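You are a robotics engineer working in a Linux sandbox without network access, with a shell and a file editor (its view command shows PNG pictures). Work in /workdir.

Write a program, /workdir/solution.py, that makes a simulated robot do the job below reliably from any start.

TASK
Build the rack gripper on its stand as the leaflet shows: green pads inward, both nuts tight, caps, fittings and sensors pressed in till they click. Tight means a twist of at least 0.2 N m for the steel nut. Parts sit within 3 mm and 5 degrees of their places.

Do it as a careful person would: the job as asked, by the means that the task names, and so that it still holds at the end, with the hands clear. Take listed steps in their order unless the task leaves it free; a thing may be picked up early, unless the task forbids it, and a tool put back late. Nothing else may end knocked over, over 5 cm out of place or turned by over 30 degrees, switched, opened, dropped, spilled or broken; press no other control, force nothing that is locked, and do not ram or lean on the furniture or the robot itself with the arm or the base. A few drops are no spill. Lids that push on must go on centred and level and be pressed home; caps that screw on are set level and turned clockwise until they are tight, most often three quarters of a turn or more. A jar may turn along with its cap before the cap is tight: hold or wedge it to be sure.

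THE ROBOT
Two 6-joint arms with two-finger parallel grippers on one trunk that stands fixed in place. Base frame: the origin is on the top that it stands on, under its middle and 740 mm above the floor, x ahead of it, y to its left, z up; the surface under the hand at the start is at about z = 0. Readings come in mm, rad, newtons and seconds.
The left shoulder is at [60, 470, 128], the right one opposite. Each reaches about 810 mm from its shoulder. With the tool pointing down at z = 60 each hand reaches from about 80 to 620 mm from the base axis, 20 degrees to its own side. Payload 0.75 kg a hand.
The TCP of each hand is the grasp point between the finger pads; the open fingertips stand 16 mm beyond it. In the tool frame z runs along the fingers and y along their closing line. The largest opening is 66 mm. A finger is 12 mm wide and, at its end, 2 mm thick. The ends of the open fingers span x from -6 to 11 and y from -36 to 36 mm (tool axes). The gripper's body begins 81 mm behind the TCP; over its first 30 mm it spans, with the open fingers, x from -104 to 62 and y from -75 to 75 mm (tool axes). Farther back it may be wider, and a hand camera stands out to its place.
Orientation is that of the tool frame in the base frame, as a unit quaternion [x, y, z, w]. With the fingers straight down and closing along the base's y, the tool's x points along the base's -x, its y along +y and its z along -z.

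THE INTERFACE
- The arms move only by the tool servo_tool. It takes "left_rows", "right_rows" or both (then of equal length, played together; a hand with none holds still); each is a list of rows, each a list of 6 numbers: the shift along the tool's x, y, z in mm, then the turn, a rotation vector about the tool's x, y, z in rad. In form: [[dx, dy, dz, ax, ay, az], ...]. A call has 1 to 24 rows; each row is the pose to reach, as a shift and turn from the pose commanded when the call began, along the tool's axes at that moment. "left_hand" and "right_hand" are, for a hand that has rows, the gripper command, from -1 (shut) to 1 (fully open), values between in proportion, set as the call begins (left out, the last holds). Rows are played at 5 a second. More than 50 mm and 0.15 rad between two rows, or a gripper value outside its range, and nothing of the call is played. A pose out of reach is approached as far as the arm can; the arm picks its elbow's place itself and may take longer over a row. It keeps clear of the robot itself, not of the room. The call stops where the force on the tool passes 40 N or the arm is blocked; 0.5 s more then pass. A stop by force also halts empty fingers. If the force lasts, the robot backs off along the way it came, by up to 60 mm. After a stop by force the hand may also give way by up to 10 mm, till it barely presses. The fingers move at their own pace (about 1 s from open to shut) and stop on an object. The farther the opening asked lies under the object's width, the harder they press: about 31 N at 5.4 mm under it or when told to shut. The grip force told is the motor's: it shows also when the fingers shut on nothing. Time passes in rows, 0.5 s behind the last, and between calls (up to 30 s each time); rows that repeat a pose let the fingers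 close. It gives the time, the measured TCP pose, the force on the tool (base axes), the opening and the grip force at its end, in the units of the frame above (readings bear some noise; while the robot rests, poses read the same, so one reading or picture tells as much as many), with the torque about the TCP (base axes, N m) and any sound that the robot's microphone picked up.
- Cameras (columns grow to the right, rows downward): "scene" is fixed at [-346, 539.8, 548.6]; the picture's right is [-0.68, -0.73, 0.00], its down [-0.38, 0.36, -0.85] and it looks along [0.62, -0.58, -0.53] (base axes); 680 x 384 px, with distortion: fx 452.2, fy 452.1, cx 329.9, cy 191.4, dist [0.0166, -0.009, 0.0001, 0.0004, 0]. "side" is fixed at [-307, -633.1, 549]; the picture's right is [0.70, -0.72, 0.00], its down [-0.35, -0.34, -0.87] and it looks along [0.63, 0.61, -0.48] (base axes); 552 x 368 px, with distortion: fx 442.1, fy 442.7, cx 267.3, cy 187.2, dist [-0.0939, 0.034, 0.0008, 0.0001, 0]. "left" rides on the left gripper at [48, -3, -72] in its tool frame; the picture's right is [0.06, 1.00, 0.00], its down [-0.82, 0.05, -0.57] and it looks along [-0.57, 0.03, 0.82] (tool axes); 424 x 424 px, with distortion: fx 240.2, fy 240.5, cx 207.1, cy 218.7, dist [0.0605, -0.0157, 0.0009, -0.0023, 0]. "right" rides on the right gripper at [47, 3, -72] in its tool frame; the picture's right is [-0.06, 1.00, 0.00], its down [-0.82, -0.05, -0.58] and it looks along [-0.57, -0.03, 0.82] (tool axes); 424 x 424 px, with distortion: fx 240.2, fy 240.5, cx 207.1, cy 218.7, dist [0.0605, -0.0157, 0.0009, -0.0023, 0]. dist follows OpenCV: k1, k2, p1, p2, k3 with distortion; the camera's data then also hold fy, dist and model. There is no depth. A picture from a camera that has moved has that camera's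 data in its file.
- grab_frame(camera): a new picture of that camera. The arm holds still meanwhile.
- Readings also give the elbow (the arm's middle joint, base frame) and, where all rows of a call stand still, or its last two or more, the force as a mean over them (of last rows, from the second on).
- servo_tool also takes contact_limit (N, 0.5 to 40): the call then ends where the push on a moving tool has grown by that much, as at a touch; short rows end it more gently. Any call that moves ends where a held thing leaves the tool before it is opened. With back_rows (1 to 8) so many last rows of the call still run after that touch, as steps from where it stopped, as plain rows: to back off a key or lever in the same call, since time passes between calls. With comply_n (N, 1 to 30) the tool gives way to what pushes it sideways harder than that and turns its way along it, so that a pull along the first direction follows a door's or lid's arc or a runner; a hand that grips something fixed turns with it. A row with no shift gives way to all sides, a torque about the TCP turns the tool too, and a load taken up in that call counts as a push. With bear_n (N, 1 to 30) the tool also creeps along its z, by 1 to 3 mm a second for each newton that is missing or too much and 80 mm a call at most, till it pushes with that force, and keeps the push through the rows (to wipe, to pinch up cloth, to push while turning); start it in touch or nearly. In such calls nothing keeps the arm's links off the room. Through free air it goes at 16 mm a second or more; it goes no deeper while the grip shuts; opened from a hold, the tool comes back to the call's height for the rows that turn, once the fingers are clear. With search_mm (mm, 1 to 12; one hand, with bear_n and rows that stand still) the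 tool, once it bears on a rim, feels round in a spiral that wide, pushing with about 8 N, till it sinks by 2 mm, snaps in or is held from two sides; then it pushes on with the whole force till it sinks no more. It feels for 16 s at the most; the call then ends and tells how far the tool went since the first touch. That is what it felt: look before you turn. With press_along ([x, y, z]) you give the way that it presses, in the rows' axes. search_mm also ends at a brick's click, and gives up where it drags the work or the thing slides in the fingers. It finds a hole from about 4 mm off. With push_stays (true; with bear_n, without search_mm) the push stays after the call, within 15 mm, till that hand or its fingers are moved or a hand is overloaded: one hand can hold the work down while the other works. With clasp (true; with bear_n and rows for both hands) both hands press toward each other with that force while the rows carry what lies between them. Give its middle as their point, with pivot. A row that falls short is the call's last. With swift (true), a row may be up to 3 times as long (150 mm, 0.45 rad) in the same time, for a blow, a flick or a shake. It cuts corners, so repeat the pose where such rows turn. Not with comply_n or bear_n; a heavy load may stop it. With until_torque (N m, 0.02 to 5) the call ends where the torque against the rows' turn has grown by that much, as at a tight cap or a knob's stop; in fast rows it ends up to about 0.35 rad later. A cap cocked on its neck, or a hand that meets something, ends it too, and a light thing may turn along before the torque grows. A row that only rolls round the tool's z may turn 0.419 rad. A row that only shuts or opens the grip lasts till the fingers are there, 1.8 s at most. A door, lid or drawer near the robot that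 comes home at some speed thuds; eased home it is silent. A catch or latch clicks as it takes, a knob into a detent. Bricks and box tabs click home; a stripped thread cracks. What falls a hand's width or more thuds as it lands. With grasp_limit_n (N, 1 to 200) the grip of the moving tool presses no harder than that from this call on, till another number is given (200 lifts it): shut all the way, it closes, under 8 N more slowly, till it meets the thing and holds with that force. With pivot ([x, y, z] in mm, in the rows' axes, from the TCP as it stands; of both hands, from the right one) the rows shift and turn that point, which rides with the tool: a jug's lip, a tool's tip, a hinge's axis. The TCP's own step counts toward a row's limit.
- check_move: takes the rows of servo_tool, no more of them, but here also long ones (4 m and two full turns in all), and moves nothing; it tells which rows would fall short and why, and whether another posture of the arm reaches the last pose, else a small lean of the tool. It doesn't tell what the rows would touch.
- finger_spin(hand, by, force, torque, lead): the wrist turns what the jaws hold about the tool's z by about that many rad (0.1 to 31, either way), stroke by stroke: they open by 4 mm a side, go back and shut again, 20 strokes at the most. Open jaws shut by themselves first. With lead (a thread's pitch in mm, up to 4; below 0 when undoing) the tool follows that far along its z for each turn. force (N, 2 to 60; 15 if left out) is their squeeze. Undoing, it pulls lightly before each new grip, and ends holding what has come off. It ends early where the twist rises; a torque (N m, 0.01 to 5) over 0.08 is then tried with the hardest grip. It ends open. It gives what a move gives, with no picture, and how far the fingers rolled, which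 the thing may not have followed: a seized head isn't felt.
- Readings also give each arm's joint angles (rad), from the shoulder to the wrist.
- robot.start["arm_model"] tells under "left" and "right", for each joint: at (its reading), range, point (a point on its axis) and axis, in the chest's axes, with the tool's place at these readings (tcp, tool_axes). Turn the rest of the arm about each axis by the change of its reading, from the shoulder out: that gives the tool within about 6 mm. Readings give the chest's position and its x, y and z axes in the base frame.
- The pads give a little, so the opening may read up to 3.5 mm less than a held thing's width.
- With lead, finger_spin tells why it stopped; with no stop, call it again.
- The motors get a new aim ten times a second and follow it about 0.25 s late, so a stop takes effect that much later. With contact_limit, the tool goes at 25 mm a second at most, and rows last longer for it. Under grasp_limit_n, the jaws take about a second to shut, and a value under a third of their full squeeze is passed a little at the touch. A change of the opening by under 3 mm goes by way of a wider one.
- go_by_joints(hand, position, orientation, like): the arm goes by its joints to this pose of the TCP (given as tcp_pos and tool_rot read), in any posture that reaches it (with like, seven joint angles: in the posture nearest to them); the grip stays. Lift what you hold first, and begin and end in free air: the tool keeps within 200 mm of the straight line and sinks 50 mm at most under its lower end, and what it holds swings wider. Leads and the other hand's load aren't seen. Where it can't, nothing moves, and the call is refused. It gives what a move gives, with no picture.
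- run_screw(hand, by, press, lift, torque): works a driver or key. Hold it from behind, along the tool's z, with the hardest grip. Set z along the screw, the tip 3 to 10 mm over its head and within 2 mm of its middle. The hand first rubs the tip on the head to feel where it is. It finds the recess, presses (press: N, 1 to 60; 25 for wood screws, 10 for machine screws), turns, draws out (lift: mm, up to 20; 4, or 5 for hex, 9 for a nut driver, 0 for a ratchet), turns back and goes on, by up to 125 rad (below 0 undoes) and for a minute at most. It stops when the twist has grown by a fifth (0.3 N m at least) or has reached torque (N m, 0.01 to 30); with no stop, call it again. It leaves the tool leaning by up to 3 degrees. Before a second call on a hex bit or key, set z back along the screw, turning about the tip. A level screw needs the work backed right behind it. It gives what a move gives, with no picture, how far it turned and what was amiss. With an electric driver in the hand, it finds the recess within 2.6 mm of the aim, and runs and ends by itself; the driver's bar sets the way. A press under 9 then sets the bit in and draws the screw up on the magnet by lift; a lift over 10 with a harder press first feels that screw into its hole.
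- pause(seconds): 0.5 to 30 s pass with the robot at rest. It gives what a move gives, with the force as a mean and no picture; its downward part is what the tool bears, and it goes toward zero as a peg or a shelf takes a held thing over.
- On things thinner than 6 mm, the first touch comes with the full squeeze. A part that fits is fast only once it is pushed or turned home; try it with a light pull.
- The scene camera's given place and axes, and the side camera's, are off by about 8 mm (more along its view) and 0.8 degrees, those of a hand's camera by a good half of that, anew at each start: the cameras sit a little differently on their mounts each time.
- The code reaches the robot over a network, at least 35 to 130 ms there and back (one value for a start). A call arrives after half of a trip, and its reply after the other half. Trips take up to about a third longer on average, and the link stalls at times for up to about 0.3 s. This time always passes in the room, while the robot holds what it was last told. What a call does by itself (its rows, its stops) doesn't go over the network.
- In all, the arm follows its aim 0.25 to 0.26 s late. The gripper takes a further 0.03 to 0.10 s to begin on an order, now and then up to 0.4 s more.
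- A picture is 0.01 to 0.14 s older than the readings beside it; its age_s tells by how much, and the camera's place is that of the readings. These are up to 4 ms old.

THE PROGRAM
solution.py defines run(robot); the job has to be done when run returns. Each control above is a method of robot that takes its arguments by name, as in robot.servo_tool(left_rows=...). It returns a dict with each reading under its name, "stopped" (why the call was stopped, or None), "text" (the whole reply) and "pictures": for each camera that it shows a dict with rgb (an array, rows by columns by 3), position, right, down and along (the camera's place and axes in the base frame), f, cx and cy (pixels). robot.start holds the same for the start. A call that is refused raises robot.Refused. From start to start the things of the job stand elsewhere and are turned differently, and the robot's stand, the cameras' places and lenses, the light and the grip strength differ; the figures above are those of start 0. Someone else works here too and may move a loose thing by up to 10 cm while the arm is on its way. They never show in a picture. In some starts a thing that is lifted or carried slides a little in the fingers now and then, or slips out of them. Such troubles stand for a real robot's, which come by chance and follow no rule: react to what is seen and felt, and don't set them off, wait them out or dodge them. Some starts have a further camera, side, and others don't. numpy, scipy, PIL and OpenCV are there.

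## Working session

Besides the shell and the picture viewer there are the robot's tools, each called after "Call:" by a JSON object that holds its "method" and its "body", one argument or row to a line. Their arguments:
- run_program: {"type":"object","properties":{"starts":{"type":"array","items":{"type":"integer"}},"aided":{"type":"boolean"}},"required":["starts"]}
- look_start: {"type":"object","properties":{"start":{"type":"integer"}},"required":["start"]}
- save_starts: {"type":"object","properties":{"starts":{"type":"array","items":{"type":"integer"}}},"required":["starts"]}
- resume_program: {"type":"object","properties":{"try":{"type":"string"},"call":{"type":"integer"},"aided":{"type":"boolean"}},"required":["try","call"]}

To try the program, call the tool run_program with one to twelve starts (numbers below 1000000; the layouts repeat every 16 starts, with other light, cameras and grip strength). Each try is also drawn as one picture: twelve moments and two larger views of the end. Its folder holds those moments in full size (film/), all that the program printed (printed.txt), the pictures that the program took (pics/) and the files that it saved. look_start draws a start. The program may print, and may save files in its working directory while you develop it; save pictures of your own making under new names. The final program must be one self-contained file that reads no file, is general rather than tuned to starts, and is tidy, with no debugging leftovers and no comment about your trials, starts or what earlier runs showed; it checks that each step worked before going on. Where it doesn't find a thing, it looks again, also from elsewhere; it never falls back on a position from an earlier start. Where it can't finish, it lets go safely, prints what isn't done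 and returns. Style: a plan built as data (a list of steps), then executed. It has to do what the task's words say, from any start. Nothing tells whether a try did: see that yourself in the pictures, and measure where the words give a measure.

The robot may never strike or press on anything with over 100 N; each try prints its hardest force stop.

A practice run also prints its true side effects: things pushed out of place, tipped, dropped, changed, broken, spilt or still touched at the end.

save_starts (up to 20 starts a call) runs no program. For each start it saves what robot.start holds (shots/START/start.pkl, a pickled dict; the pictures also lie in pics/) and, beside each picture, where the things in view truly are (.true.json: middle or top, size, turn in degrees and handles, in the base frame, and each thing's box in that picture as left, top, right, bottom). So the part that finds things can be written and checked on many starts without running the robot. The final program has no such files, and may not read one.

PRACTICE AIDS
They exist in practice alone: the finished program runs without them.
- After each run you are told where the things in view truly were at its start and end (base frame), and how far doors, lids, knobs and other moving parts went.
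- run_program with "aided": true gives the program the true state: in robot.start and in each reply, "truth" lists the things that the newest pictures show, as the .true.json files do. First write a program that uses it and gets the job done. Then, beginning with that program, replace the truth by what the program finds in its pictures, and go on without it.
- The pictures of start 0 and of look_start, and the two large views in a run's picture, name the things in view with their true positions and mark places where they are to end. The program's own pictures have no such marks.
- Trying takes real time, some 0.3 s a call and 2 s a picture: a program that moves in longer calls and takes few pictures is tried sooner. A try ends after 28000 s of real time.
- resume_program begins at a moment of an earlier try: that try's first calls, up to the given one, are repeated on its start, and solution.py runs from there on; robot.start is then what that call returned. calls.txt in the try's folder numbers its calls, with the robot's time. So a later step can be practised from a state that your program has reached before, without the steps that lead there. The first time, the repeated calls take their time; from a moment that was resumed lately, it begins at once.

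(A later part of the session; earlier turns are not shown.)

```bash
cd /workdir/dev; cat seek.py survey.py; cat dbg.py x4.py go.sh sh.sh
```

```text
# ---------------------------------------------------------------- seeking parts by their colours

CELL = 2.0
TABLE_AREA = (-110, 770, -590, 530)
TABLE_TINT = np.array([-0.11, 0.09])
COLOURS = {STAND: "plain", HOUSING: "grey", PLATE: "orange", COVER: "black", SENSOR: "yellow", PINION: "yellow",
           CAP: "red", FITTING: "blue", JAW: "plain", NUT: "grey", FINGER: "grey"}


def ramp(value, start, end):
    return np.clip((value - start) / (end - start), 0, 1)


class Glance:
    """Which pixels of a picture show the table and which the colours of the parts."""

    def __init__(self, shot):
        self.arm, self.joints, self.focus, self.centre, self.free = shot.arm, shot.joints, shot.focus, shot.centre, shot.free
        logs = np.log(np.maximum(shot.rgb, 0) + 6)
        tints = np.dstack([logs[..., 0] - logs[..., 1], logs[..., 2] - logs[..., 1], logs.mean(2)])
        bluest = tints[shot.free & (np.abs(tints[..., :2] - TABLE_TINT).max(2) < 0.3) & (tints[..., 2] > 3.7)]
        blueness = bluest[:, 1] - bluest[:, 0]
        table = np.median(bluest[blueness > np.percentile(blueness, 90) - 0.09], 0) if len(bluest) else np.zeros(3)
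        red, blue, bright = np.moveaxis(tints - table, 2, 0)
        neutral = ramp(red - blue, 0.06, 0.12) * ramp(red - blue, 0.5, 0.35)
        other = np.maximum(ramp(np.hypot(red, blue), 0.05, 0.09), ramp(bright, -0.7, -0.95))
        self.colours = {name: np.uint8(255 * share) for name, share in {
            "table": 1 - other,
            "other": other,
            "plain": neutral,
            "grey": neutral * ramp(bright, -1.05, -0.8),
            "black": ramp(bright, -0.55, -0.8) * ramp(np.abs(red - blue), 0.6, 0.45),
            "orange": ramp(red, 0.4, 0.55) * ramp(blue, -0.35, -0.55),
            "red": ramp(red, 0.4, 0.7) * ramp(blue + 0.3 * red, -0.15, 0),
            "yellow": ramp(blue, -0.25, -0.45) * ramp(red, 0.65, 0.5) * ramp(red, -0.05, 0.05),
            "blue": ramp(blue - red, 0.15, 0.4)}.items()}

    @property
    def camera(self):
        return self.arm.tool(self.joints) @ self.arm.mount


class Map:
    """The colours that some pictures show on level planes over the table."""

    def __init__(self, glances):
        self.glances, self.corner, self.layers = glances, np.array(TABLE_AREA[::2], float), {}
        self.size = (int((TABLE_AREA[1] - TABLE_AREA[0]) / CELL), int((TABLE_AREA[3] - TABLE_AREA[2]) / CELL))
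        self.x, self.y = np.meshgrid(*(np.float32(low + CELL * np.arange(count)) for low, count in zip(self.corner, self.size)))

    def layer(self, colour, height):
        """The share of the pictures that show a colour at a height, the near and steep ones counting most."""
        if (colour, height) not in self.layers:
            total, weights = np.zeros((2,) + self.x.shape, np.float32)
            for glance in self.glances:
                camera = np.float32(glance.camera)
                plane = inverse(camera) @ pose((*self.corner, height)) @ np.diag([CELL, CELL, 1, 1])
                lens = np.array([[glance.focus[0], 0, glance.centre[0]], [0, glance.focus[1], glance.centre[1]], [0, 0, 1]])
                share, free = (cv2.warpPerspective(picture, lens @ plane[:3, [0, 1, 3]], self.size, flags=cv2.INTER_LINEAR | cv2.WARP_INVERSE_MAP)
                               for picture in (glance.colours[colour], np.uint8(glance.free)))
                dx, dy, dz = self.x - camera[0, 3], self.y - camera[1, 3], height - camera[2, 3]
                ahead = dx * camera[0, 2] + dy * camera[1, 2] + dz * camera[2, 2] > 0
                weight = free * ahead * (300 * dz / (dx ** 2 + dy ** 2 + dz ** 2 + 100 ** 2)) ** 2
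                total, weights = total + weight * share / 255, weights + weight
            self.layers[colour, height] = total / (weights + 0.02)
        return self.layers[colour, height]

    def vacant(self, bodies, margin):
        """The cells that lie clear of these bodies."""
        taken = np.zeros(self.x.shape, np.uint8)
        for shape, frame in bodies:
            for outline in shape.footprints():
                cv2.fillConvexPoly(taken, np.int32(np.round((carry(frame, outline)[:, :2] - self.corner) / CELL)), 1)
        return cv2.distanceTransform(1 - taken, cv2.DIST_L2, 3) > margin / CELL

    def likeness(self, kind, cells, yaw, floor=None):
        """How well a part suits the pictures if it is gripped over these cells, turned by a yaw, and stands on a flat part or not."""
        result, lift = 1.0, round(floor.height) if floor else 0
        for patches in LOOKS[kind]:
            score = 0
            for colour, height, points, weight in patches:
                layer = self.layer(colour, height + lift)
                if floor and colour == "table":
                    layer = layer + self.layer(COLOURS[floor], height + lift)
                steps = np.round((points - kind.pinch[:2]) @ about("z", yaw)[:2, :2].T / CELL).astype(int) @ (1, self.size[0])
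                score = score + weight * layer.take(cells[:, None] + steps, mode="clip").mean(1)
            result = result * np.minimum(score, 1)
        return result

    def suits(self, part):
        column, row = np.round((carry(part.frame, part.kind.pinch)[:2] - self.corner) / CELL).astype(int)
        return self.likeness(part.kind, np.array([row * self.size[0] + column]), yaw_of(part.frame))[0]

    def seek(self, kind, wanted, floor=None):
        """The frames at which a part of a kind may stand in the wanted cells, each with its score, the best first."""
        height, lift = LOOKS[kind][0][0][1], round(floor.height) if floor else 0
        wanted = wanted & (cv2.blur(self.layer(COLOURS[kind], height + lift), (9, 9)) > 0.15)
        if not floor:
            wanted &= cv2.blur(self.layer("table", height), (int(1.5 * kind.shape.high[1]) + 15,) * 2) > 0.15
        if kind.repeats:
            wanted[1::2] = wanted[:, 1::2] = False
        cells, yaws = np.flatnonzero(wanted), np.arange(0, 360 / kind.repeats, 6) if kind.repeats else [0]
        scores = np.array([self.likeness(kind, cells, yaw, floor) for yaw in yaws])
        best, places, found = scores.max(0), np.c_[self.x.take(cells), self.y.take(cells)], []
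        while len(found) < 4 and best.max(initial=0) > 0.25:
            at = best.argmax()
            frame = upright(*places[at], lift, yaws[scores[:, at].argmax()]) @ pose(-kind.pinch * (1, 1, 0))
            found.append((float(best[at]), frame))
            best[kind.shape.gap(carry(inverse(frame), np.c_[places, np.full(len(places), lift + 2)])) < 12] = 0
        return found

    def clutter(self, bodies):
        """Whatever else stands on the table beyond the robot's own place: the room through which no picture shows the table."""
        filled, levels = self.vacant(bodies, 22) & (self.x > 150), []
        for height in range(0, 150, 10):
            filled = filled & (self.layer("other", height) > 0.8)
            filled = cv2.morphologyEx(np.uint8(filled), cv2.MORPH_OPEN, np.ones((5, 5), np.uint8)) > 0
            levels.append(filled[::3, ::3].T)
            del self.layers["other", height]
        return Hull(np.dstack(levels), (*self.corner, 0), (3 * CELL, 3 * CELL, 10))


def thinned(points, count):
    return points[np.random.default_rng(0).permutation(len(points))[:count]]


def look_of(kind):
    """A part's top faces in its colour and the table around it, as groups of patches that all have to be seen."""
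    shape, colour = kind.shape, COLOURS[kind]
    points = np.mgrid[shape.low[0] - 14:shape.high[0] + 14, shape.low[1] - 14:shape.high[1] + 14].reshape(2, -1).T
    levels = np.unique(np.r_[shape.boxes[:, 5], shape.rods[:, 4]])
    gaps = np.array([shape.gap(np.c_[points, np.full(len(points), level - 0.01)]) for level in levels])
    tops, away = np.max((gaps == 0) * levels[:, None], 0), gaps.min(0)
    levels = [level for level in levels if (tops == level).sum() > 0.12 * (tops > 0).sum()] if kind.repeats else levels[-1:]
    return [[(colour, round(level), thinned(points[tops == level], 80), 1 / len(levels)) for level in levels],
            [("table", round(levels[0]), thinned(points[(away > 3) & (away < 11)], 120), 1.1)]]


def disc(x, y, radius):
    points = np.mgrid[-radius:radius + 1, -radius:radius + 1].reshape(2, -1).T
    return thinned(points[np.linalg.norm(points, axis=1) <= radius], 50) + (x, y)


LOOKS = {kind: look_of(kind) for kind in COLOURS}
LOOKS[HOUSING].append([("yellow", 13, disc(70 * k, 42, 12), 2.5) for k in BOTH])


# ---------------------------------------------------------------- surveying the table

KIT = {HOUSING: 1, PLATE: 1, COVER: 1, SENSOR: 2, PINION: 1, CAP: 2, FITTING: 2, JAW: 2, NUT: 2, FINGER: 2}
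LOOKOUT_HEIGHT = 280
LOOKOUTS = {"left": ((240, 80, -10, 0), (400, 150, -20, 10), (370, 260, -35, 0), (390, 440, -5, 0), (250, 400, -20, 0),
                     (300, 290, -175, -10), (230, 225, -105, 0), (110, 160, -135, 0), (90, 270, -85, 0), (170, 70, -60, 0)),
            "right": ((210, -70, 70, 0), (390, -150, 30, 10), (460, -260, 10, 15), (505, -430, 5, 15), (385, -525, -10, 0),
                      (425, -370, -75, 0), (360, -330, 25, 0), (370, -250, 185, -10), (225, -230, -5, 0), (260, -450, 5, 0),
                      (220, -320, 180, -10), (110, -280, 75, 0), (110, -160, 135, 0))}
FOUND = spread((5, 5, 0.2), (0.05, 0.05, 5))


def look_from(bench, arm, frame):
    """Takes a picture from a tool frame, calibrates the arm by the work if it shows, and keeps its colours."""
    bench.travel(arm, frame, FULL_OPENING)
    shot = bench.shoot(arm)
    bench.sight_guides(shot)
    return Glance(shot)


def look_at(bench, arm, point, height, turns):
    """Takes pictures of a point on the table from some sides, given as turns off the arm's own direction."""
    ahead = np.degrees(np.arctan2(*(point[:2] - arm.shoulder[:2])[::-1]))
    glances = []
    for off in turns:
        frame = arm.drawn_in(upright(*point[:2], height, ahead + off) @ pose((-0.1 * height, 0, 0), DOWN))
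        if arm.reaches(frame, 0.3) and clearance(carry(frame, hand_skin(FULL_OPENING)), bench.bodies(), 30) == 30:
            glances.append(look_from(bench, arm, frame))
    return glances


def lookouts(arm):
    return [pose((x, y, LOOKOUT_HEIGHT), tool_down(yaw, lean)) for x, y, yaw, lean in LOOKOUTS[arm.side]]


def find_stand(bench):
    """Looks around until the stand shows, then calibrates both arms by it."""
    for arm in bench.arms:
        for frame in lookouts(arm):
            bench.travel(arm, frame, FULL_OPENING)
            shot = bench.shoot(arm)
            for _, place in Map([Glance(shot)]).seek(STAND, True)[:2]:
                match = shot.locate(STAND.shape, inverse(shot.camera) @ place, spread(12, 3))
                place = shot.camera @ match.frame
                say('stand', match.score, match.count, place[:3, 3], yaw_of(place))
                if match.score > 0.45 and match.count > 300:
                    bench.set_stand(upright(*place[:2, 3], 0, 90 + wrap(yaw_of(place) - 90, 180)))
                    return bench.sight_guides(shot)
    raise Trouble("the stand was not found")


def survey(bench):
    """Looks over the whole table with both hands and finds all loose parts afresh."""
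    glances = []
    for arm in bench.arms:
        glances += look_at(bench, arm, bench.built["stand"].frame[:3, 3], 260, (50 * np.sign(arm.shoulder[1]), -70 * np.sign(arm.shoulder[1])))
        glances += look_at(bench, arm, bench.built["stand"].frame[:3, 3], 200, (-130, 0, 130))
        glances += [look_from(bench, arm, frame) for frame in lookouts(arm)]
    bench.glances = glances
    chart, bench.loose = Map(glances), []
    for kind, count in KIT.items():
        for score, frame in candidates(bench, chart, kind)[:count - sum(thing.kind is kind for thing in bench.built.values())]:
            say('found', kind.name, round(score, 2), frame[:3, 3], yaw_of(frame))
            bench.loose.append(Thing(kind))
            bench.tracker.put(bench.loose[-1], frame, FOUND)
    bench.clutter = chart.clutter(bench.bodies())


def candidates(bench, chart, kind, without=None):
    """Where a part may stand that is not known yet: on the table or, if it is small, on a flat part."""
    found = chart.seek(kind, chart.vacant(bench.bodies(without), 6))
    for flat in bench.loose:
        if flat.kind in (PLATE, COVER) and not kind.repeats:
            found += chart.seek(kind, ~chart.vacant([(flat.kind.shape, flat.frame)], 1), flat.kind)
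    return sorted(found, key=lambda candidate: -candidate[0])


def find_again(bench, arm, part):
    """Looks around the place where a part was, then over the whole table."""
    chart = Map(look_at(bench, arm, part.frame[:3, 3], 270, (-100, -35, 35, 100)))
    for score, frame in candidates(bench, chart, part.kind, part):
        say('again', part.kind.name, round(score, 2), frame[:3, 3], yaw_of(frame))
        if score > 0.5 and norm(frame[:3, 3] - part.frame[:3, 3]) < 150:
            return bench.tracker.put(part, frame, FOUND)
    survey(bench)


import pickle, time
np.set_printoptions(precision=2, suppress=True, linewidth=170)
def note(tag, arm=None, **kw):
    e = dict(tag=tag, **kw)
    if arm is not None: e.update(side=arm.side, q=arm.joints.copy(), aim=arm.aim.copy(), F=arm.force, M=arm.torque, opening=arm.opening, time=arm.reply['time'], text=tail(arm.reply), truth=arm.reply.get('truth'), tool=arm.tool(), n=getattr(arm.robot, 'n', 0))
    with open('log.pkl', 'ab') as f: pickle.dump(e, f)
def say(*a):
    with open('say.txt', 'a') as f: print(*a, file=f)
class Counted:
    def __init__(s, robot): s.r = robot; s.n = 0; s.start = robot.start; s.Refused = robot.Refused; s.last = robot.start; s.truth = None
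    def __getattr__(s, name):
        f = getattr(s.r, name)
        def call(**kw):
            s.n += 1; rep = f(**kw)
            if 'time' in rep: s.last = rep
            if 'heard' in rep['text']: say('      HEARD', s.n, name, re.findall('heard.*', rep['text']))
            if 'truth' in rep: s.truth = rep['truth']
            return rep
        return call
NAMES = {'wrist plate': 'PLATE', 'gripper housing': 'HOUSING', 'brass pinion': 'PINION', 'gripper cover': 'COVER', 'toothed jaw': 'JAW', 'gripper finger': 'FINGER', 'steel nut': 'NUT', 'finger cap': 'CAP', 'air fitting': 'FITTING', 'jaw sensor': 'SENSOR'}
def consts(): return {k: v for k, v in globals().items() if k.isupper() and isinstance(v, (Kind, Shape))}
def dump(obj, f):
    table = {id(v): k for k, v in consts().items()}
    class P(pickle.Pickler):
        def persistent_id(s, o):
            if isinstance(o, Counted): return ('robot',)
            if isinstance(o, type) and o.__name__ in globals() and globals()[o.__name__] is o: return ('name', o.__name__)
            if id(o) in table: return ('name', table[id(o)])
    P(f).dump(obj)
def load(f, robot=None):
    class U(pickle.Unpickler):
        def persistent_load(s, p): return robot if p[0] == 'robot' else globals()[p[1]]
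    return U(f).load()
def checkpoint(bench, name):
    with open(f'cp_{bench.robot.n}.pkl', 'wb') as f: dump((bench.robot.n, bench), f)
    say('== checkpoint', name, 'call', bench.robot.n, 'time', bench.robot.last['time'])
def restore(robot, path):
    n, bench = load(open(path, 'rb'), robot); robot.n = n
    for a in bench.arms:
        if not hasattr(bench, 'sounds'): bench.sounds = []
        a.sounds = bench.sounds; a.adrift = getattr(a, 'adrift', False)
    return bench
def tail(reply): return ' | '.join(l for l in reply['text'].split('\n') if not l.startswith(('left_', 'right_', 'chest', 'time', 'truth', 'left joints', 'right joints')))[:500]
_play = Arm.play
def play(self, rows, opening=None, **o):
    q0, a0 = self.joints.copy(), self.aim.copy(); ok = _play(self, rows, opening, **o)
    o = {k: v for k, v in o.items() if 'rows' not in k}
    note('play', self, q0=q0, aim0=a0, rows=np.array(rows), options=o, ok=ok)
    say(f' {self.robot.n} {self.side[0]} rows {len(rows)}', '' if opening is None else f'open {opening:.0f}', {k: v for k, v in o.items() if k != 'press_along'} or '', 'pad', np.round(carry(self.tool(), PAD), 1), 'lag', np.round((self.joints - self.aim) * 1e3).astype(int), 'F', self.force, f'w {self.opening}', tail(self.reply))
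    return ok
Arm.play = play
_picture = Arm.picture
def picture(self):
    pic = _picture(self); self.robot.pic = pic; note('pic', self, pic=pic, mount=self.mount, truth2=getattr(self.robot, 'truth', None)); return pic
Arm.picture = picture
_find = Bench.find
def find(self, shot, thing, slack=0.0):
    seen = self.tracker.expect(shot, thing)[0]; m = _find(self, shot, thing, slack); d = difference(seen, m.frame)
    scr = self.screens(shot, thing)
    note('match', n=self.robot.n, kind=thing.kind.name, frame=m.frame, seen=seen, score=m.score, count=m.count, held=thing.carrier is not None, pixels=shot.edges(thing.kind.shape, m.frame, scr)[1].astype(np.float32), screens=[([k for k, v in consts().items() if getattr(v, 'shape', v) is s][0], f, g) for s, f, g in scr], free=np.packbits(shot.free))
    if m.count: say(f'   {self.robot.n} see {thing.kind.name}{" held" if thing.carrier else ""}{" wide" * (np.ndim(slack) > 0)} {m.score:.2f} n{m.count}', np.round(d[:3], 1), np.round(np.degrees(d[3:]), 1))
    return m
Bench.find = find
def truth(b, step, everywhere=False):
    if 'truth' not in b.robot.start: return
    b.robot.grab_frame(camera='scene'); T = b.robot.truth; origin = b.built['stand'].frame @ upright(0, 0, 0, 180)
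    for t in T:
        if t['name'] in ('wrist plate', 'gripper housing') and t['centre'][2] > 36 and not t['tilt']: origin = upright(*t['centre'][:2], 0, -90 + wrap(t['yaw'] + 90, 180))
    back = np.eye(4) if everywhere else inverse(origin)
    say('   TRUTH', [(np.round(carry(back, t['centre']), 1).tolist(), t['yaw'], t['tilt']) for t in T if NAMES.get(t['name']) and globals()[NAMES[t['name']]] is step.kind and (everywhere or t['centre'][2] > 36 + 8 * (step.kind is FINGER))])
#!/bin/sh
# go.sh RESUME UPTO [extra modules]
cd /workdir/dev; r=$1; u=$2; shift; shift
if [ "$r" = - ]; then echo "RESUME=None; UPTO=$u" > cfg.py; else echo "RESUME='/workdir/runs/$r'; UPTO=$u" > cfg.py; fi
./mk.sh core shape view parts arm calib room bench seek survey grasp work plan dbg cfg x4 "$@"
#!/bin/sh
# sh.sh run [from-pattern] : compact log without plain moves
f=$(ls -d /workdir/runs/$1* | head -1)/say.txt
sed -n "/${2:-.}/,\$p" $f | sed "s/stops so far: [0-9]*, the hardest at [0-9]* N//" | grep -v "rows [0-9]*   pad .* w [0-9.]* $" | sed 's/ lag \[[^]]*\]//; s/the commanded pose is now the measured one//; s/the [a-z]* tool went since the first touch/went/; s/stopped in row [0-9]* ([a-z]* hand)//' | cut -c1-${3:-210}
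```

```bash
cd /workdir/dev; cat view.py calib.py; cat env.py off.py sv.py
```

```text
# ---------------------------------------------------------------- pictures

def spread(shift, degrees):
    """The covariance of a pose known within these shifts (mm) and turns (degrees) along its own axes."""
    return np.diag(np.r_[np.broadcast_to(shift, 3), np.radians(np.broadcast_to(degrees, 3))] ** 2)


class Match:
    """Where a body lies in a camera's frame, how exactly the picture tells that, and how well its edges agree."""

    def __init__(self, frame, information, score, count):
        self.frame, self.information, self.score, self.count = frame, information, score, count


class View:
    """An undistorted picture at twice its resolution, in which bodies are matched by their edges."""

    BINS = 12

    def __init__(self, picture):
        height, width = picture["rgb"].shape[:2]
        self.focus = np.array([picture["f"], picture.get("fy", picture["f"])], float)
        self.centre = np.array([picture["cx"], picture["cy"]], float)
        lens = np.array([[self.focus[0], 0, self.centre[0]], [0, self.focus[1], self.centre[1]], [0, 0, 1]])
        u, v = cv2.initUndistortRectifyMap(lens, np.array(picture.get("dist", np.zeros(5)), float), None,
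                                           np.diag([2, 2, 1.0]) @ lens, (2 * width, 2 * height), cv2.CV_32FC1)
        fine = cv2.remap(picture["rgb"].astype(np.float32), u, v, cv2.INTER_CUBIC, borderMode=cv2.BORDER_REPLICATE)
        self.inside = ((u > 1) & (v > 1) & (u < width - 2) & (v < height - 2))[::2, ::2]
        self.free = self.inside.copy()
        fine = cv2.GaussianBlur(fine, (0, 0), 1.1)
        self.rgb = np.ascontiguousarray(fine[::2, ::2])
        du, dv = cv2.Sobel(fine, -1, 1, 0, scale=0.25), cv2.Sobel(fine, -1, 0, 1, scale=0.25)
        total = np.ones((1, 3), np.float32)
        self.tensor = cv2.merge([cv2.transform(a * b, total) for a, b in ((du, du), (du, dv), (dv, dv))])
        self.noise = float(np.sqrt(np.median(self.tensor[::7, ::7, 0] + self.tensor[::7, ::7, 2]))) + 0.3
        self._responses = None

    def pixels(self, points):
        return points[..., :2] / np.maximum(points[..., 2:], 1) * self.focus + self.centre

    def rays(self, pixels):
        flat = (np.asarray(pixels, float) - self.centre) / self.focus
        return np.concatenate([flat, np.ones(flat.shape[:-1] + (1,))], -1)

    def shows(self, pixels):
        u, v = np.round(pixels).astype(int).T
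        height, width = self.free.shape
        return (u >= 0) & (v >= 0) & (u < width) & (v < height) & self.free[v.clip(0, height - 1), u.clip(0, width - 1)]

    def strength(self, tensor, normals):
        """How clearly the picture has an edge across these normals, from 0 to 1, and its slope."""
        across = np.maximum(tensor[..., 0] * normals[..., 0] ** 2 + tensor[..., 2] * normals[..., 1] ** 2
                            + 2 * tensor[..., 1] * normals[..., 0] * normals[..., 1], 0)
        aligned = across / (tensor[..., 0] + tensor[..., 2] + 1e-3)
        return across / (across + (2.5 * self.noise + 1) ** 2) * aligned ** 4, np.sqrt(across)

    def edges(self, shape, frame, screens=()):
        """The edge points of a body that the camera sees, with their pixels and normals."""
        eye = inverse(frame)[:3, 3]
        points, tangents = shape.outline(eye)
        seen = carry(frame, points)
        pixels = self.pixels(seen)
        along = self.pixels(seen + 0.1 * tangents @ frame[:3, :3].T) - pixels
        length = np.linalg.norm(along, axis=1)
        keep = np.flatnonzero(self.shows(pixels) & (seen[:, 2] > 20) & (length * seen[:, 2] > 0.03 * self.focus[0]))
        keep = keep[~shape.hides(points[keep], eye)]
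        for screen, place, grow in screens:
            back = inverse(place)
            keep = keep[~screen.hides(carry(back, seen[keep]), back[:3, 3], grow)]
        return points[keep], pixels[keep], along[keep, ::-1] * [-1, 1] / length[keep, None]

    def candidates(self, pixels, normals, reach, count):
        """The offsets and strengths of the clearest edges along each normal."""
        steps = np.arange(-reach - 0.5, reach + 0.51, 0.5)
        lines = pixels[:, None] + steps[:, None] * normals[:, None]
        at = (2 * lines).astype(np.float32)
        strength, slope = self.strength(cv2.remap(self.tensor, at[..., 0], at[..., 1], cv2.INTER_LINEAR), normals[:, None])
        before, here, after = slope[:, :-2], slope[:, 1:-1], slope[:, 2:]
        peak = (here >= before) & (here > after) & self.shows(lines[:, 1:-1].reshape(-1, 2)).reshape(here.shape)
        offsets = steps[1:-1] + 0.25 * (before - after) / np.minimum(before - 2 * here + after, -1e-6) * peak
        strength = strength[:, 1:-1] * peak
        best = np.argsort(-strength, axis=1)[:, :count]
        return np.take_along_axis(offsets, best, 1), np.take_along_axis(strength, best, 1)

    def slopes(self, frame, points, normals):
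        """How far each edge point moves along its normal for each of the six nudges of the frame."""
        seen = carry(frame, points)
        pull = normals * self.focus / seen[:, 2:]
        pull = np.c_[pull, -(pull * seen[:, :2]).sum(1) / seen[:, 2]] @ frame[:3, :3]
        return np.c_[pull, np.cross(points, pull)]

    def responses(self):
        if self._responses is None:
            tensor = cv2.GaussianBlur(self.tensor, (0, 0), 1.0)[::2, ::2]
            angles = np.pi * np.arange(self.BINS) / self.BINS
            self._responses = np.array([
                cv2.GaussianBlur(self.strength(tensor, np.array([np.cos(a), np.sin(a)], np.float32))[0] * self.free, (0, 0), 1.0)
                for a in angles], np.float32)
        return self._responses

    def slide(self, shape, frame, reach, screens=()):
        """Slides a body's outline over the picture; gives the best score and the frame that has it."""
        _, pixels, normals = self.edges(shape, frame, screens)
        if len(pixels) < 12:
            return 0.0, frame
        pick = np.linspace(0, len(pixels) - 1, min(len(pixels), 160)).astype(int)
        bins = np.round(np.arctan2(normals[pick, 1], normals[pick, 0]) * self.BINS / np.pi).astype(int) % self.BINS
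        responses = self.responses()
        height, width = responses.shape[1:]
        total = np.zeros((2 * reach + 1, 2 * reach + 1), np.float32)
        for k, (u, v) in zip(bins, np.round(pixels[pick]).astype(int)):
            u0, v0, u1, v1 = max(u - reach, 0), max(v - reach, 0), min(u + reach + 1, width), min(v + reach + 1, height)
            total[v0 - v + reach:v1 - v + reach, u0 - u + reach:u1 - u + reach] += responses[k, v0:v1, u0:u1]
        v, u = np.unravel_index(total.argmax(), total.shape)
        old, new = self.rays([pixels.mean(0), pixels.mean(0) + (u - reach, v - reach)])
        return float(total[v, u]) / len(pick), pose(rotation=turn(np.cross(old / norm(old), new / norm(new)))) @ frame

    def match(self, shape, guess, covariance, screens=(), start=None, reaches=(8, 3, 2), tries=48):
        """Fits a body to the picture near a guess of its frame that has this covariance."""
        frame, prior = guess if start is None else start, np.linalg.inv(covariance)
        random = np.random.default_rng(0)
        for round_, reach in enumerate(reaches):
            points, pixels, normals = self.edges(shape, frame, screens)
            if len(points) < 12:
                return Match(guess, np.zeros((6, 6)), 0.0, 0)
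            offsets, strengths = self.candidates(pixels, normals, reach, 5 if reach > 3 else 2)
            slopes = self.slopes(frame, points, normals)
            share = 1 / np.sqrt(1 + (len(points) / 60) ** 2)
            back = difference(frame, guess)
            steps = np.zeros((1, 6))
            if round_ == 0 and tries > 1:
                within = np.linalg.inv(prior + slopes.T @ slopes / len(points) / (0.45 * reach) ** 2)
                steps = np.r_[steps, random.standard_normal((tries - 1, 6)) @ np.linalg.cholesky(within).T]
            squares = (slopes[:, :, None] * slopes[:, None]).reshape(-1, 36)
            for blur in np.geomspace(max(0.3 * reach, 0.5), 0.5, 7 if round_ == 0 else 4):
                misses = offsets - (steps @ slopes.T)[..., None]
                near = strengths * np.exp(-0.5 * (misses / blur) ** 2)
                weights = near / (near.sum(2, keepdims=True) + 0.2) * share / blur ** 2
                information = (weights.sum(2) @ squares).reshape(-1, 6, 6)
                steps = np.linalg.solve(information + prior, ((weights * offsets).sum(2) @ slopes + prior @ back)[..., None])[..., 0]
            scores = (strengths * np.exp(-0.5 * ((offsets - (steps @ slopes.T)[..., None]) / 0.7) ** 2)).max(2).mean(1)
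            best = np.argmax(scores * len(points) * share - 0.25 * (((steps - back) @ prior) * (steps - back)).sum(1))
            frame = nudge(frame, steps[best])
        return Match(frame, information[best], float(scores[best]), len(points))

    def locate(self, shape, guess, covariance, screens=(), coarse=None):
        """Fits a body whose frame is known within this covariance, from as many first guesses as that calls for."""
        points, pixels, normals = self.edges(shape, guess, screens)
        if len(points) < 12:
            return self.match(shape, guess, covariance, screens)
        slopes = self.slopes(guess, points, normals)
        doubt = lambda rows: np.sqrt((rows @ covariance * rows).sum(1).mean())
        if doubt(slopes) < 3:
            return self.match(shape, guess, covariance, screens, reaches=(int(np.clip(3 * doubt(slopes) + 1, 4, 9)), 3, 2))
        unshifted = doubt(slopes - normals @ np.linalg.lstsq(normals, slopes, rcond=None)[0])
        steps = np.random.default_rng(0).standard_normal((int(np.clip(4 * unshifted ** 2, 1, 60)), 6)) @ np.linalg.cholesky(covariance).T
        steps[0] = 0
        reach = int(np.clip(4.5 * doubt(slopes), 8, 60))
        starts = sorted((self.slide(coarse or shape, nudge(guess, step), reach, screens) for step in steps), key=lambda s: -s[0])
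        matches = [self.match(shape, guess, covariance, screens, start, (8, 4, 2, 2)) for _, start in starts[:3]]
        return max(matches, key=lambda match: match.score * match.count ** 0.5)


# ---------------------------------------------------------------- calibration

FINGER_CORNERS = np.array([[8.7, 0, 15.8], [-0.75, -0.1, 15.7], [8.7, 2.5, 15.8], [-0.75, 2.5, 15.7], [-17.3, 7.3, -55.3],
                           [-23.7, 6.6, -51.5], [22.9, 18.3, -39.8], [20.4, 5.6, -39.5], [28.1, 5, -48.7], [21.5, 6.2, -60.5]])
FINGER_EDGES = (([11.24, 0.03, 16.13], [-1.69, -0.12, 15.81], 0.25, 0.85, 6),
                ([1.05, -0.7, 22.5], [-17.92, 4.56, -29.82], 0.15, 0.95, 22),
                ([-0.78, 2.68, -9.8], [-19.04, 7.77, -60.17], 0.1, 0.9, 12),
                ([9.84, 4.56, 9.7], [17.76, 22.11, -30.18], 0.05, 0.7, 14))
ARM_DOUBT = np.r_[np.radians([3, 2, 2, 3.5, 3.5, 3.5]), [4] * 3, np.radians([0.6] * 3), [4] * 3, np.radians([0.6] * 3)]
JOINT_PLAY = np.array([2.5, 4, 4, 5, 5, 5]) * 1e-3
MATCH_NOISE = spread(0.15, 0.05)


def both_fingers(points, opening):
    return [(points + (0, opening / 2, 0)) * (1, side, 1) for side in BOTH]


class Fingers:
    """The edges of the gripper's fingers, which tell where the camera sits on the hand."""

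    def __init__(self, opening):
        points = np.concatenate([np.add(a, np.outer(np.linspace(t0, t1, n), np.subtract(b, a))) for a, b, t0, t1, n in FINGER_EDGES])
        tangents = np.concatenate([[np.subtract(b, a) / norm(np.subtract(b, a))] * n for a, b, _, _, n in FINGER_EDGES])
        self.points, self.tangents = np.concatenate(both_fingers(points, opening)), np.concatenate(both_fingers(tangents, 0))

    def outline(self, eye):
        return self.points, self.tangents

    def hides(self, points, eye):
        return np.zeros(len(points), bool)


class Shot(View):
    """A picture from a hand, with the fingers masked out."""

    def __init__(self, arm, picture):
        super().__init__(picture)
        self.arm, self.joints, self.opening = arm, arm.joints.copy(), arm.opening
        self.mask_fingers()

    def mask_fingers(self):
        hidden = np.zeros(self.free.shape, np.uint8)
        for corners in both_fingers(FINGER_CORNERS, self.opening):
            cv2.fillConvexPoly(hidden, cv2.convexHull(self.pixels(carry(inverse(self.arm.mount), corners)).round().astype(np.int32)), 1)
        self.free = self.inside & (cv2.dilate(hidden, np.ones((7, 7), np.uint8)) == 0)
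        self._responses = None

    def unmask(self):
        self.free, self._responses = self.inside, None

    @property
    def camera(self):
        return self.arm.tool(self.joints) @ self.arm.mount


class Thing:
    """A body whose frame is tracked: in the base frame, or in the tool frame of the arm that carries it."""

    def __init__(self, kind):
        self.kind, self.frame, self.carrier = kind, None, None


class Tracker:
    """A Kalman filter over the errors of the arms (joint offsets, base, camera mount, play) and the frames of the things."""

    def __init__(self, arms):
        self.columns, self.covariance = {}, np.zeros((0, 0))
        self.play, self.last_joints = {arm: np.zeros(6) for arm in arms}, {arm: arm.joints for arm in arms}
        for arm in arms:
            self._start(arm, np.diag(np.r_[ARM_DOUBT, JOINT_PLAY] ** 2))

    def _start(self, owner, covariance):
        if owner not in self.columns:
            self.columns[owner] = len(self.covariance) + np.arange(len(covariance))
            self.covariance = np.pad(self.covariance, (0, len(covariance)))
        own = self.columns[owner]
        self.covariance[own], self.covariance[:, own] = 0, 0
        self.covariance[np.ix_(own, own)] = covariance

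    def put(self, thing, frame, covariance, carrier=None, base=None):
        """Starts to track a thing afresh; its frame may be given from a base, whose errors it then shares."""
        thing.frame, thing.carrier = frame if base is None else base.frame @ frame, carrier
        self._start(thing, covariance)
        if base is not None:
            shared = np.eye(len(self.covariance))
            shared[np.ix_(self.columns[thing], self.columns[base])] = adjoint(inverse(frame))
            self.covariance = shared @ self.covariance @ shared.T

    def loosen(self, thing, covariance):
        self.covariance[np.ix_(self.columns[thing], self.columns[thing])] += covariance

    def moved(self, arm):
        """Forgets as much of the play in an arm's joints as its move since the last picture calls for."""
        kept = 0.93 * np.exp(-norm((arm.joints - self.last_joints[arm]) * (1, 1, 1, 1, 1, 0.3)) / 0.5)
        offsets, play = self.columns[arm][:6], self.columns[arm][18:]
        self.covariance[play] *= kept
        self.covariance[:, play] *= kept
        self.covariance[play, play] += (1 - kept ** 2) * JOINT_PLAY ** 2
        self.covariance[offsets, offsets] += (1 - kept ** 2) * (0.15 * JOINT_PLAY) ** 2
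        arm.offsets = arm.offsets - (1 - kept) * self.play[arm]
        self.play[arm], self.last_joints[arm] = kept * self.play[arm], arm.joints

    def expect(self, shot, thing):
        """The frame in which a picture should show a thing, how that depends on the errors, and its covariance."""
        arm, slopes = shot.arm, np.zeros((6, len(self.covariance)))
        if thing.carrier is arm:
            seen = inverse(arm.mount) @ thing.frame
            slopes[:, self.columns[arm][12:18]] = -adjoint(inverse(seen))
        else:
            seen, twists = inverse(shot.camera) @ thing.frame, arm.twists(shot.joints)
            slopes[:, self.columns[arm]] = -adjoint(inverse(thing.frame)) @ np.c_[twists, adjoint(arm.base), adjoint(shot.camera), twists]
        if thing in self.columns:
            slopes[:, self.columns[thing]] = np.eye(6)
        return seen, slopes, slopes @ self.covariance @ slopes.T + MATCH_NOISE

    def learn(self, shot, thing, match):
        seen, slopes, covariance = self.expect(shot, thing)
        prior = np.linalg.inv(covariance)
        gain = self.covariance @ slopes.T @ prior
        step = gain @ difference(seen, match.frame)
        self.covariance -= gain @ (covariance - np.linalg.inv(prior + match.information)) @ gain.T
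        self.covariance = (self.covariance + self.covariance.T) / 2
        for owner, columns in self.columns.items():
            own = step[columns]
            if owner in self.play:
                owner.offsets, self.play[owner] = owner.offsets + own[:6] + own[18:], self.play[owner] + own[18:]
                owner.base, owner.mount = nudge(owner.base, own[6:12]), nudge(owner.mount, own[12:18])
            else:
                owner.frame = nudge(owner.frame, own)

    def learn_mount(self, shot):
        """Finds the fingers in a picture, which tells where the camera sits; tells whether that worked."""
        fingers, shape = Thing(None), Fingers(shot.opening)
        fingers.frame, fingers.carrier = np.eye(4), shot.arm
        guess, _, covariance = self.expect(shot, fingers)
        shot.unmask()
        starts = [guess] + [pose(6 * side * way) @ guess for way in np.eye(3) for side in BOTH]
        match = max((shot.match(shape, guess, covariance, (), start, (14, 7, 3, 2), 60) for start in starts), key=lambda m: m.score)
        if match.score > 0.62:
            self.learn(shot, fingers, match)
        shot.mask_fingers()
        return match.score > 0.62
import re, os, pickle, time, json, glob, sys
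os.environ.setdefault('OPENBLAS_NUM_THREADS','1')
for _f in ('core','shape','view','parts','arm','calib','room','bench','seek','survey','grasp','work','plan'): exec(open(f'/workdir/dev/{_f}.py').read())
say=print
np.set_printoptions(precision=2,suppress=True,linewidth=170)
def campose(p):
    R=np.array([p['right'],p['down'],p['along']],float).T; u,s,vt=np.linalg.svd(R); return pose(p['position'],u@vt)
def roughmask(v,side,g=8):
    m=np.zeros(v.free.shape,np.uint8)
    a={'left':[[(128,165),(132,200),(30,424),(0,424),(0,200)],[(283,172),(279,206),(360,424),(424,424),(424,216)]],
       'right':[[(120,160),(125,192),(25,424),(0,424),(0,198)],[(290,152),(286,194),(375,424),(424,424),(424,200)]]}[side]
    for q in a: cv2.fillPoly(m,[np.array(q)],1)
    v.free&=cv2.dilate(m,np.ones((2*g+1,2*g+1),np.uint8))==0
def draw(v,items,sc=2,flip=True):
    a=cv2.resize(np.clip(v.rgb,0,255).astype(np.uint8)[:,:,::-1],None,fx=sc,fy=sc,interpolation=cv2.INTER_CUBIC)
    for k,it in enumerate(items):
        _,uv,n=v.edges(*it)
        for u in uv: cv2.circle(a,tuple(np.round((u+0.5)*sc-0.5).astype(int)),1 if sc>=2 else 0,[(0,255,0),(255,0,255),(0,255,255),(0,0,255),(255,255,0)][k%5],-1)
    return np.ascontiguousarray(a[::-1,::-1]) if flip else a
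def grid(ims,out,cols=3,labels=None):
    H=max(a.shape[0] for a in ims);W=max(a.shape[1] for a in ims); rows=(len(ims)+cols-1)//cols
    M=np.zeros((H*rows,W*cols,3),np.uint8)
    for i,a in enumerate(ims):
        a=np.ascontiguousarray(a)
        if labels is not None: cv2.putText(a,str(labels[i]),(3,14),0,0.5,(0,255,255),1)
        M[i//cols*H:i//cols*H+a.shape[0],i%cols*W:i%cols*W+a.shape[1]]=a
    cv2.imwrite(out,M)
def readlog(path):
    out=[]
    with open(path,'rb') as f:
        while True:
            try: out.append(pickle.load(f))
            except EOFError: return out
def loadcp(path):
    class U(pickle.Unpickler):
        def persistent_load(s, p): return None if p[0] == 'robot' else globals()[p[1]]
        def find_class(s, m, n): return globals()[n] if n in globals() and m.startswith('<') else super().find_class(m, n)
    return U(open('/workdir/runs/'+path,'rb')).load()[1]
exec(open('/workdir/dev/env.py').read())
NAMES = {'wrist plate': 'PLATE', 'gripper housing': 'HOUSING', 'brass pinion': 'PINION', 'gripper cover': 'COVER', 'toothed jaw': 'JAW', 'gripper finger': 'FINGER', 'steel nut': 'NUT', 'finger cap': 'CAP', 'air fitting': 'FITTING', 'jaw sensor': 'SENSOR'}
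def truth_of(st):
    out={}
    for f in glob.glob(f'/workdir/shots/{st%16}/pics/*.true.json'):
        t=json.load(open(f)); t=t['things'] if isinstance(t,dict) else t
        for u in t: out[(u['name'],tuple(u['centre']))]=u
    return list(out.values())
class Fake:
    def __init__(s,start): s.start=start
# sv.py run n1 n2 ... : pictures with matches; options: -z zoom crop around the finger tips, -r raw
exec(open('/workdir/dev/env.py').read())
args=[a for a in sys.argv[1:] if not a.startswith('-')]; opts=[a for a in sys.argv[1:] if a.startswith('-')]
run=glob.glob('/workdir/runs/'+args[0]+'*')[0]; L=readlog(run+'/log.pkl'); ims=[]; labs=[]
pics=[e for e in L if e['tag']=='pic']
want=[pics[-int(a[1:])]['n'] if a[0]=='l' else int(a) for a in args[1:]]
for n in want:
    p=[e for e in pics if e['n']==n][0]; v=View(p['pic']); sc=4 if '-z' in opts else 2 if len(want)<=2 else 1.25
    a=cv2.resize(np.clip(v.rgb,0,255).astype(np.uint8)[:,:,::-1],None,fx=sc,fy=sc,interpolation=cv2.INTER_CUBIC)
    if '-g' in opts: a=(255*(a/255.)**0.6).astype(np.uint8)
    if '-r' not in opts:
        for k,m in enumerate(e for e in L if e['tag']=='match' and e['n']==n):
            for u in m['pixels']: cv2.circle(a,tuple(np.round((u+0.5)*sc-0.5).astype(int)),1 if sc>=2 else 0,[(0,255,0),(255,0,255),(0,255,255),(0,0,255),(255,255,0)][k%5],-1)
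    if '-z' in opts: a=a[90*4:240*4,132*4:282*4]
    ims.append(np.ascontiguousarray(a[::-1,::-1])); labs.append(n)
grid(ims,'/workdir/v/o.png',2 if len(ims) in (2,4) else min(3,len(ims)),labs)
```

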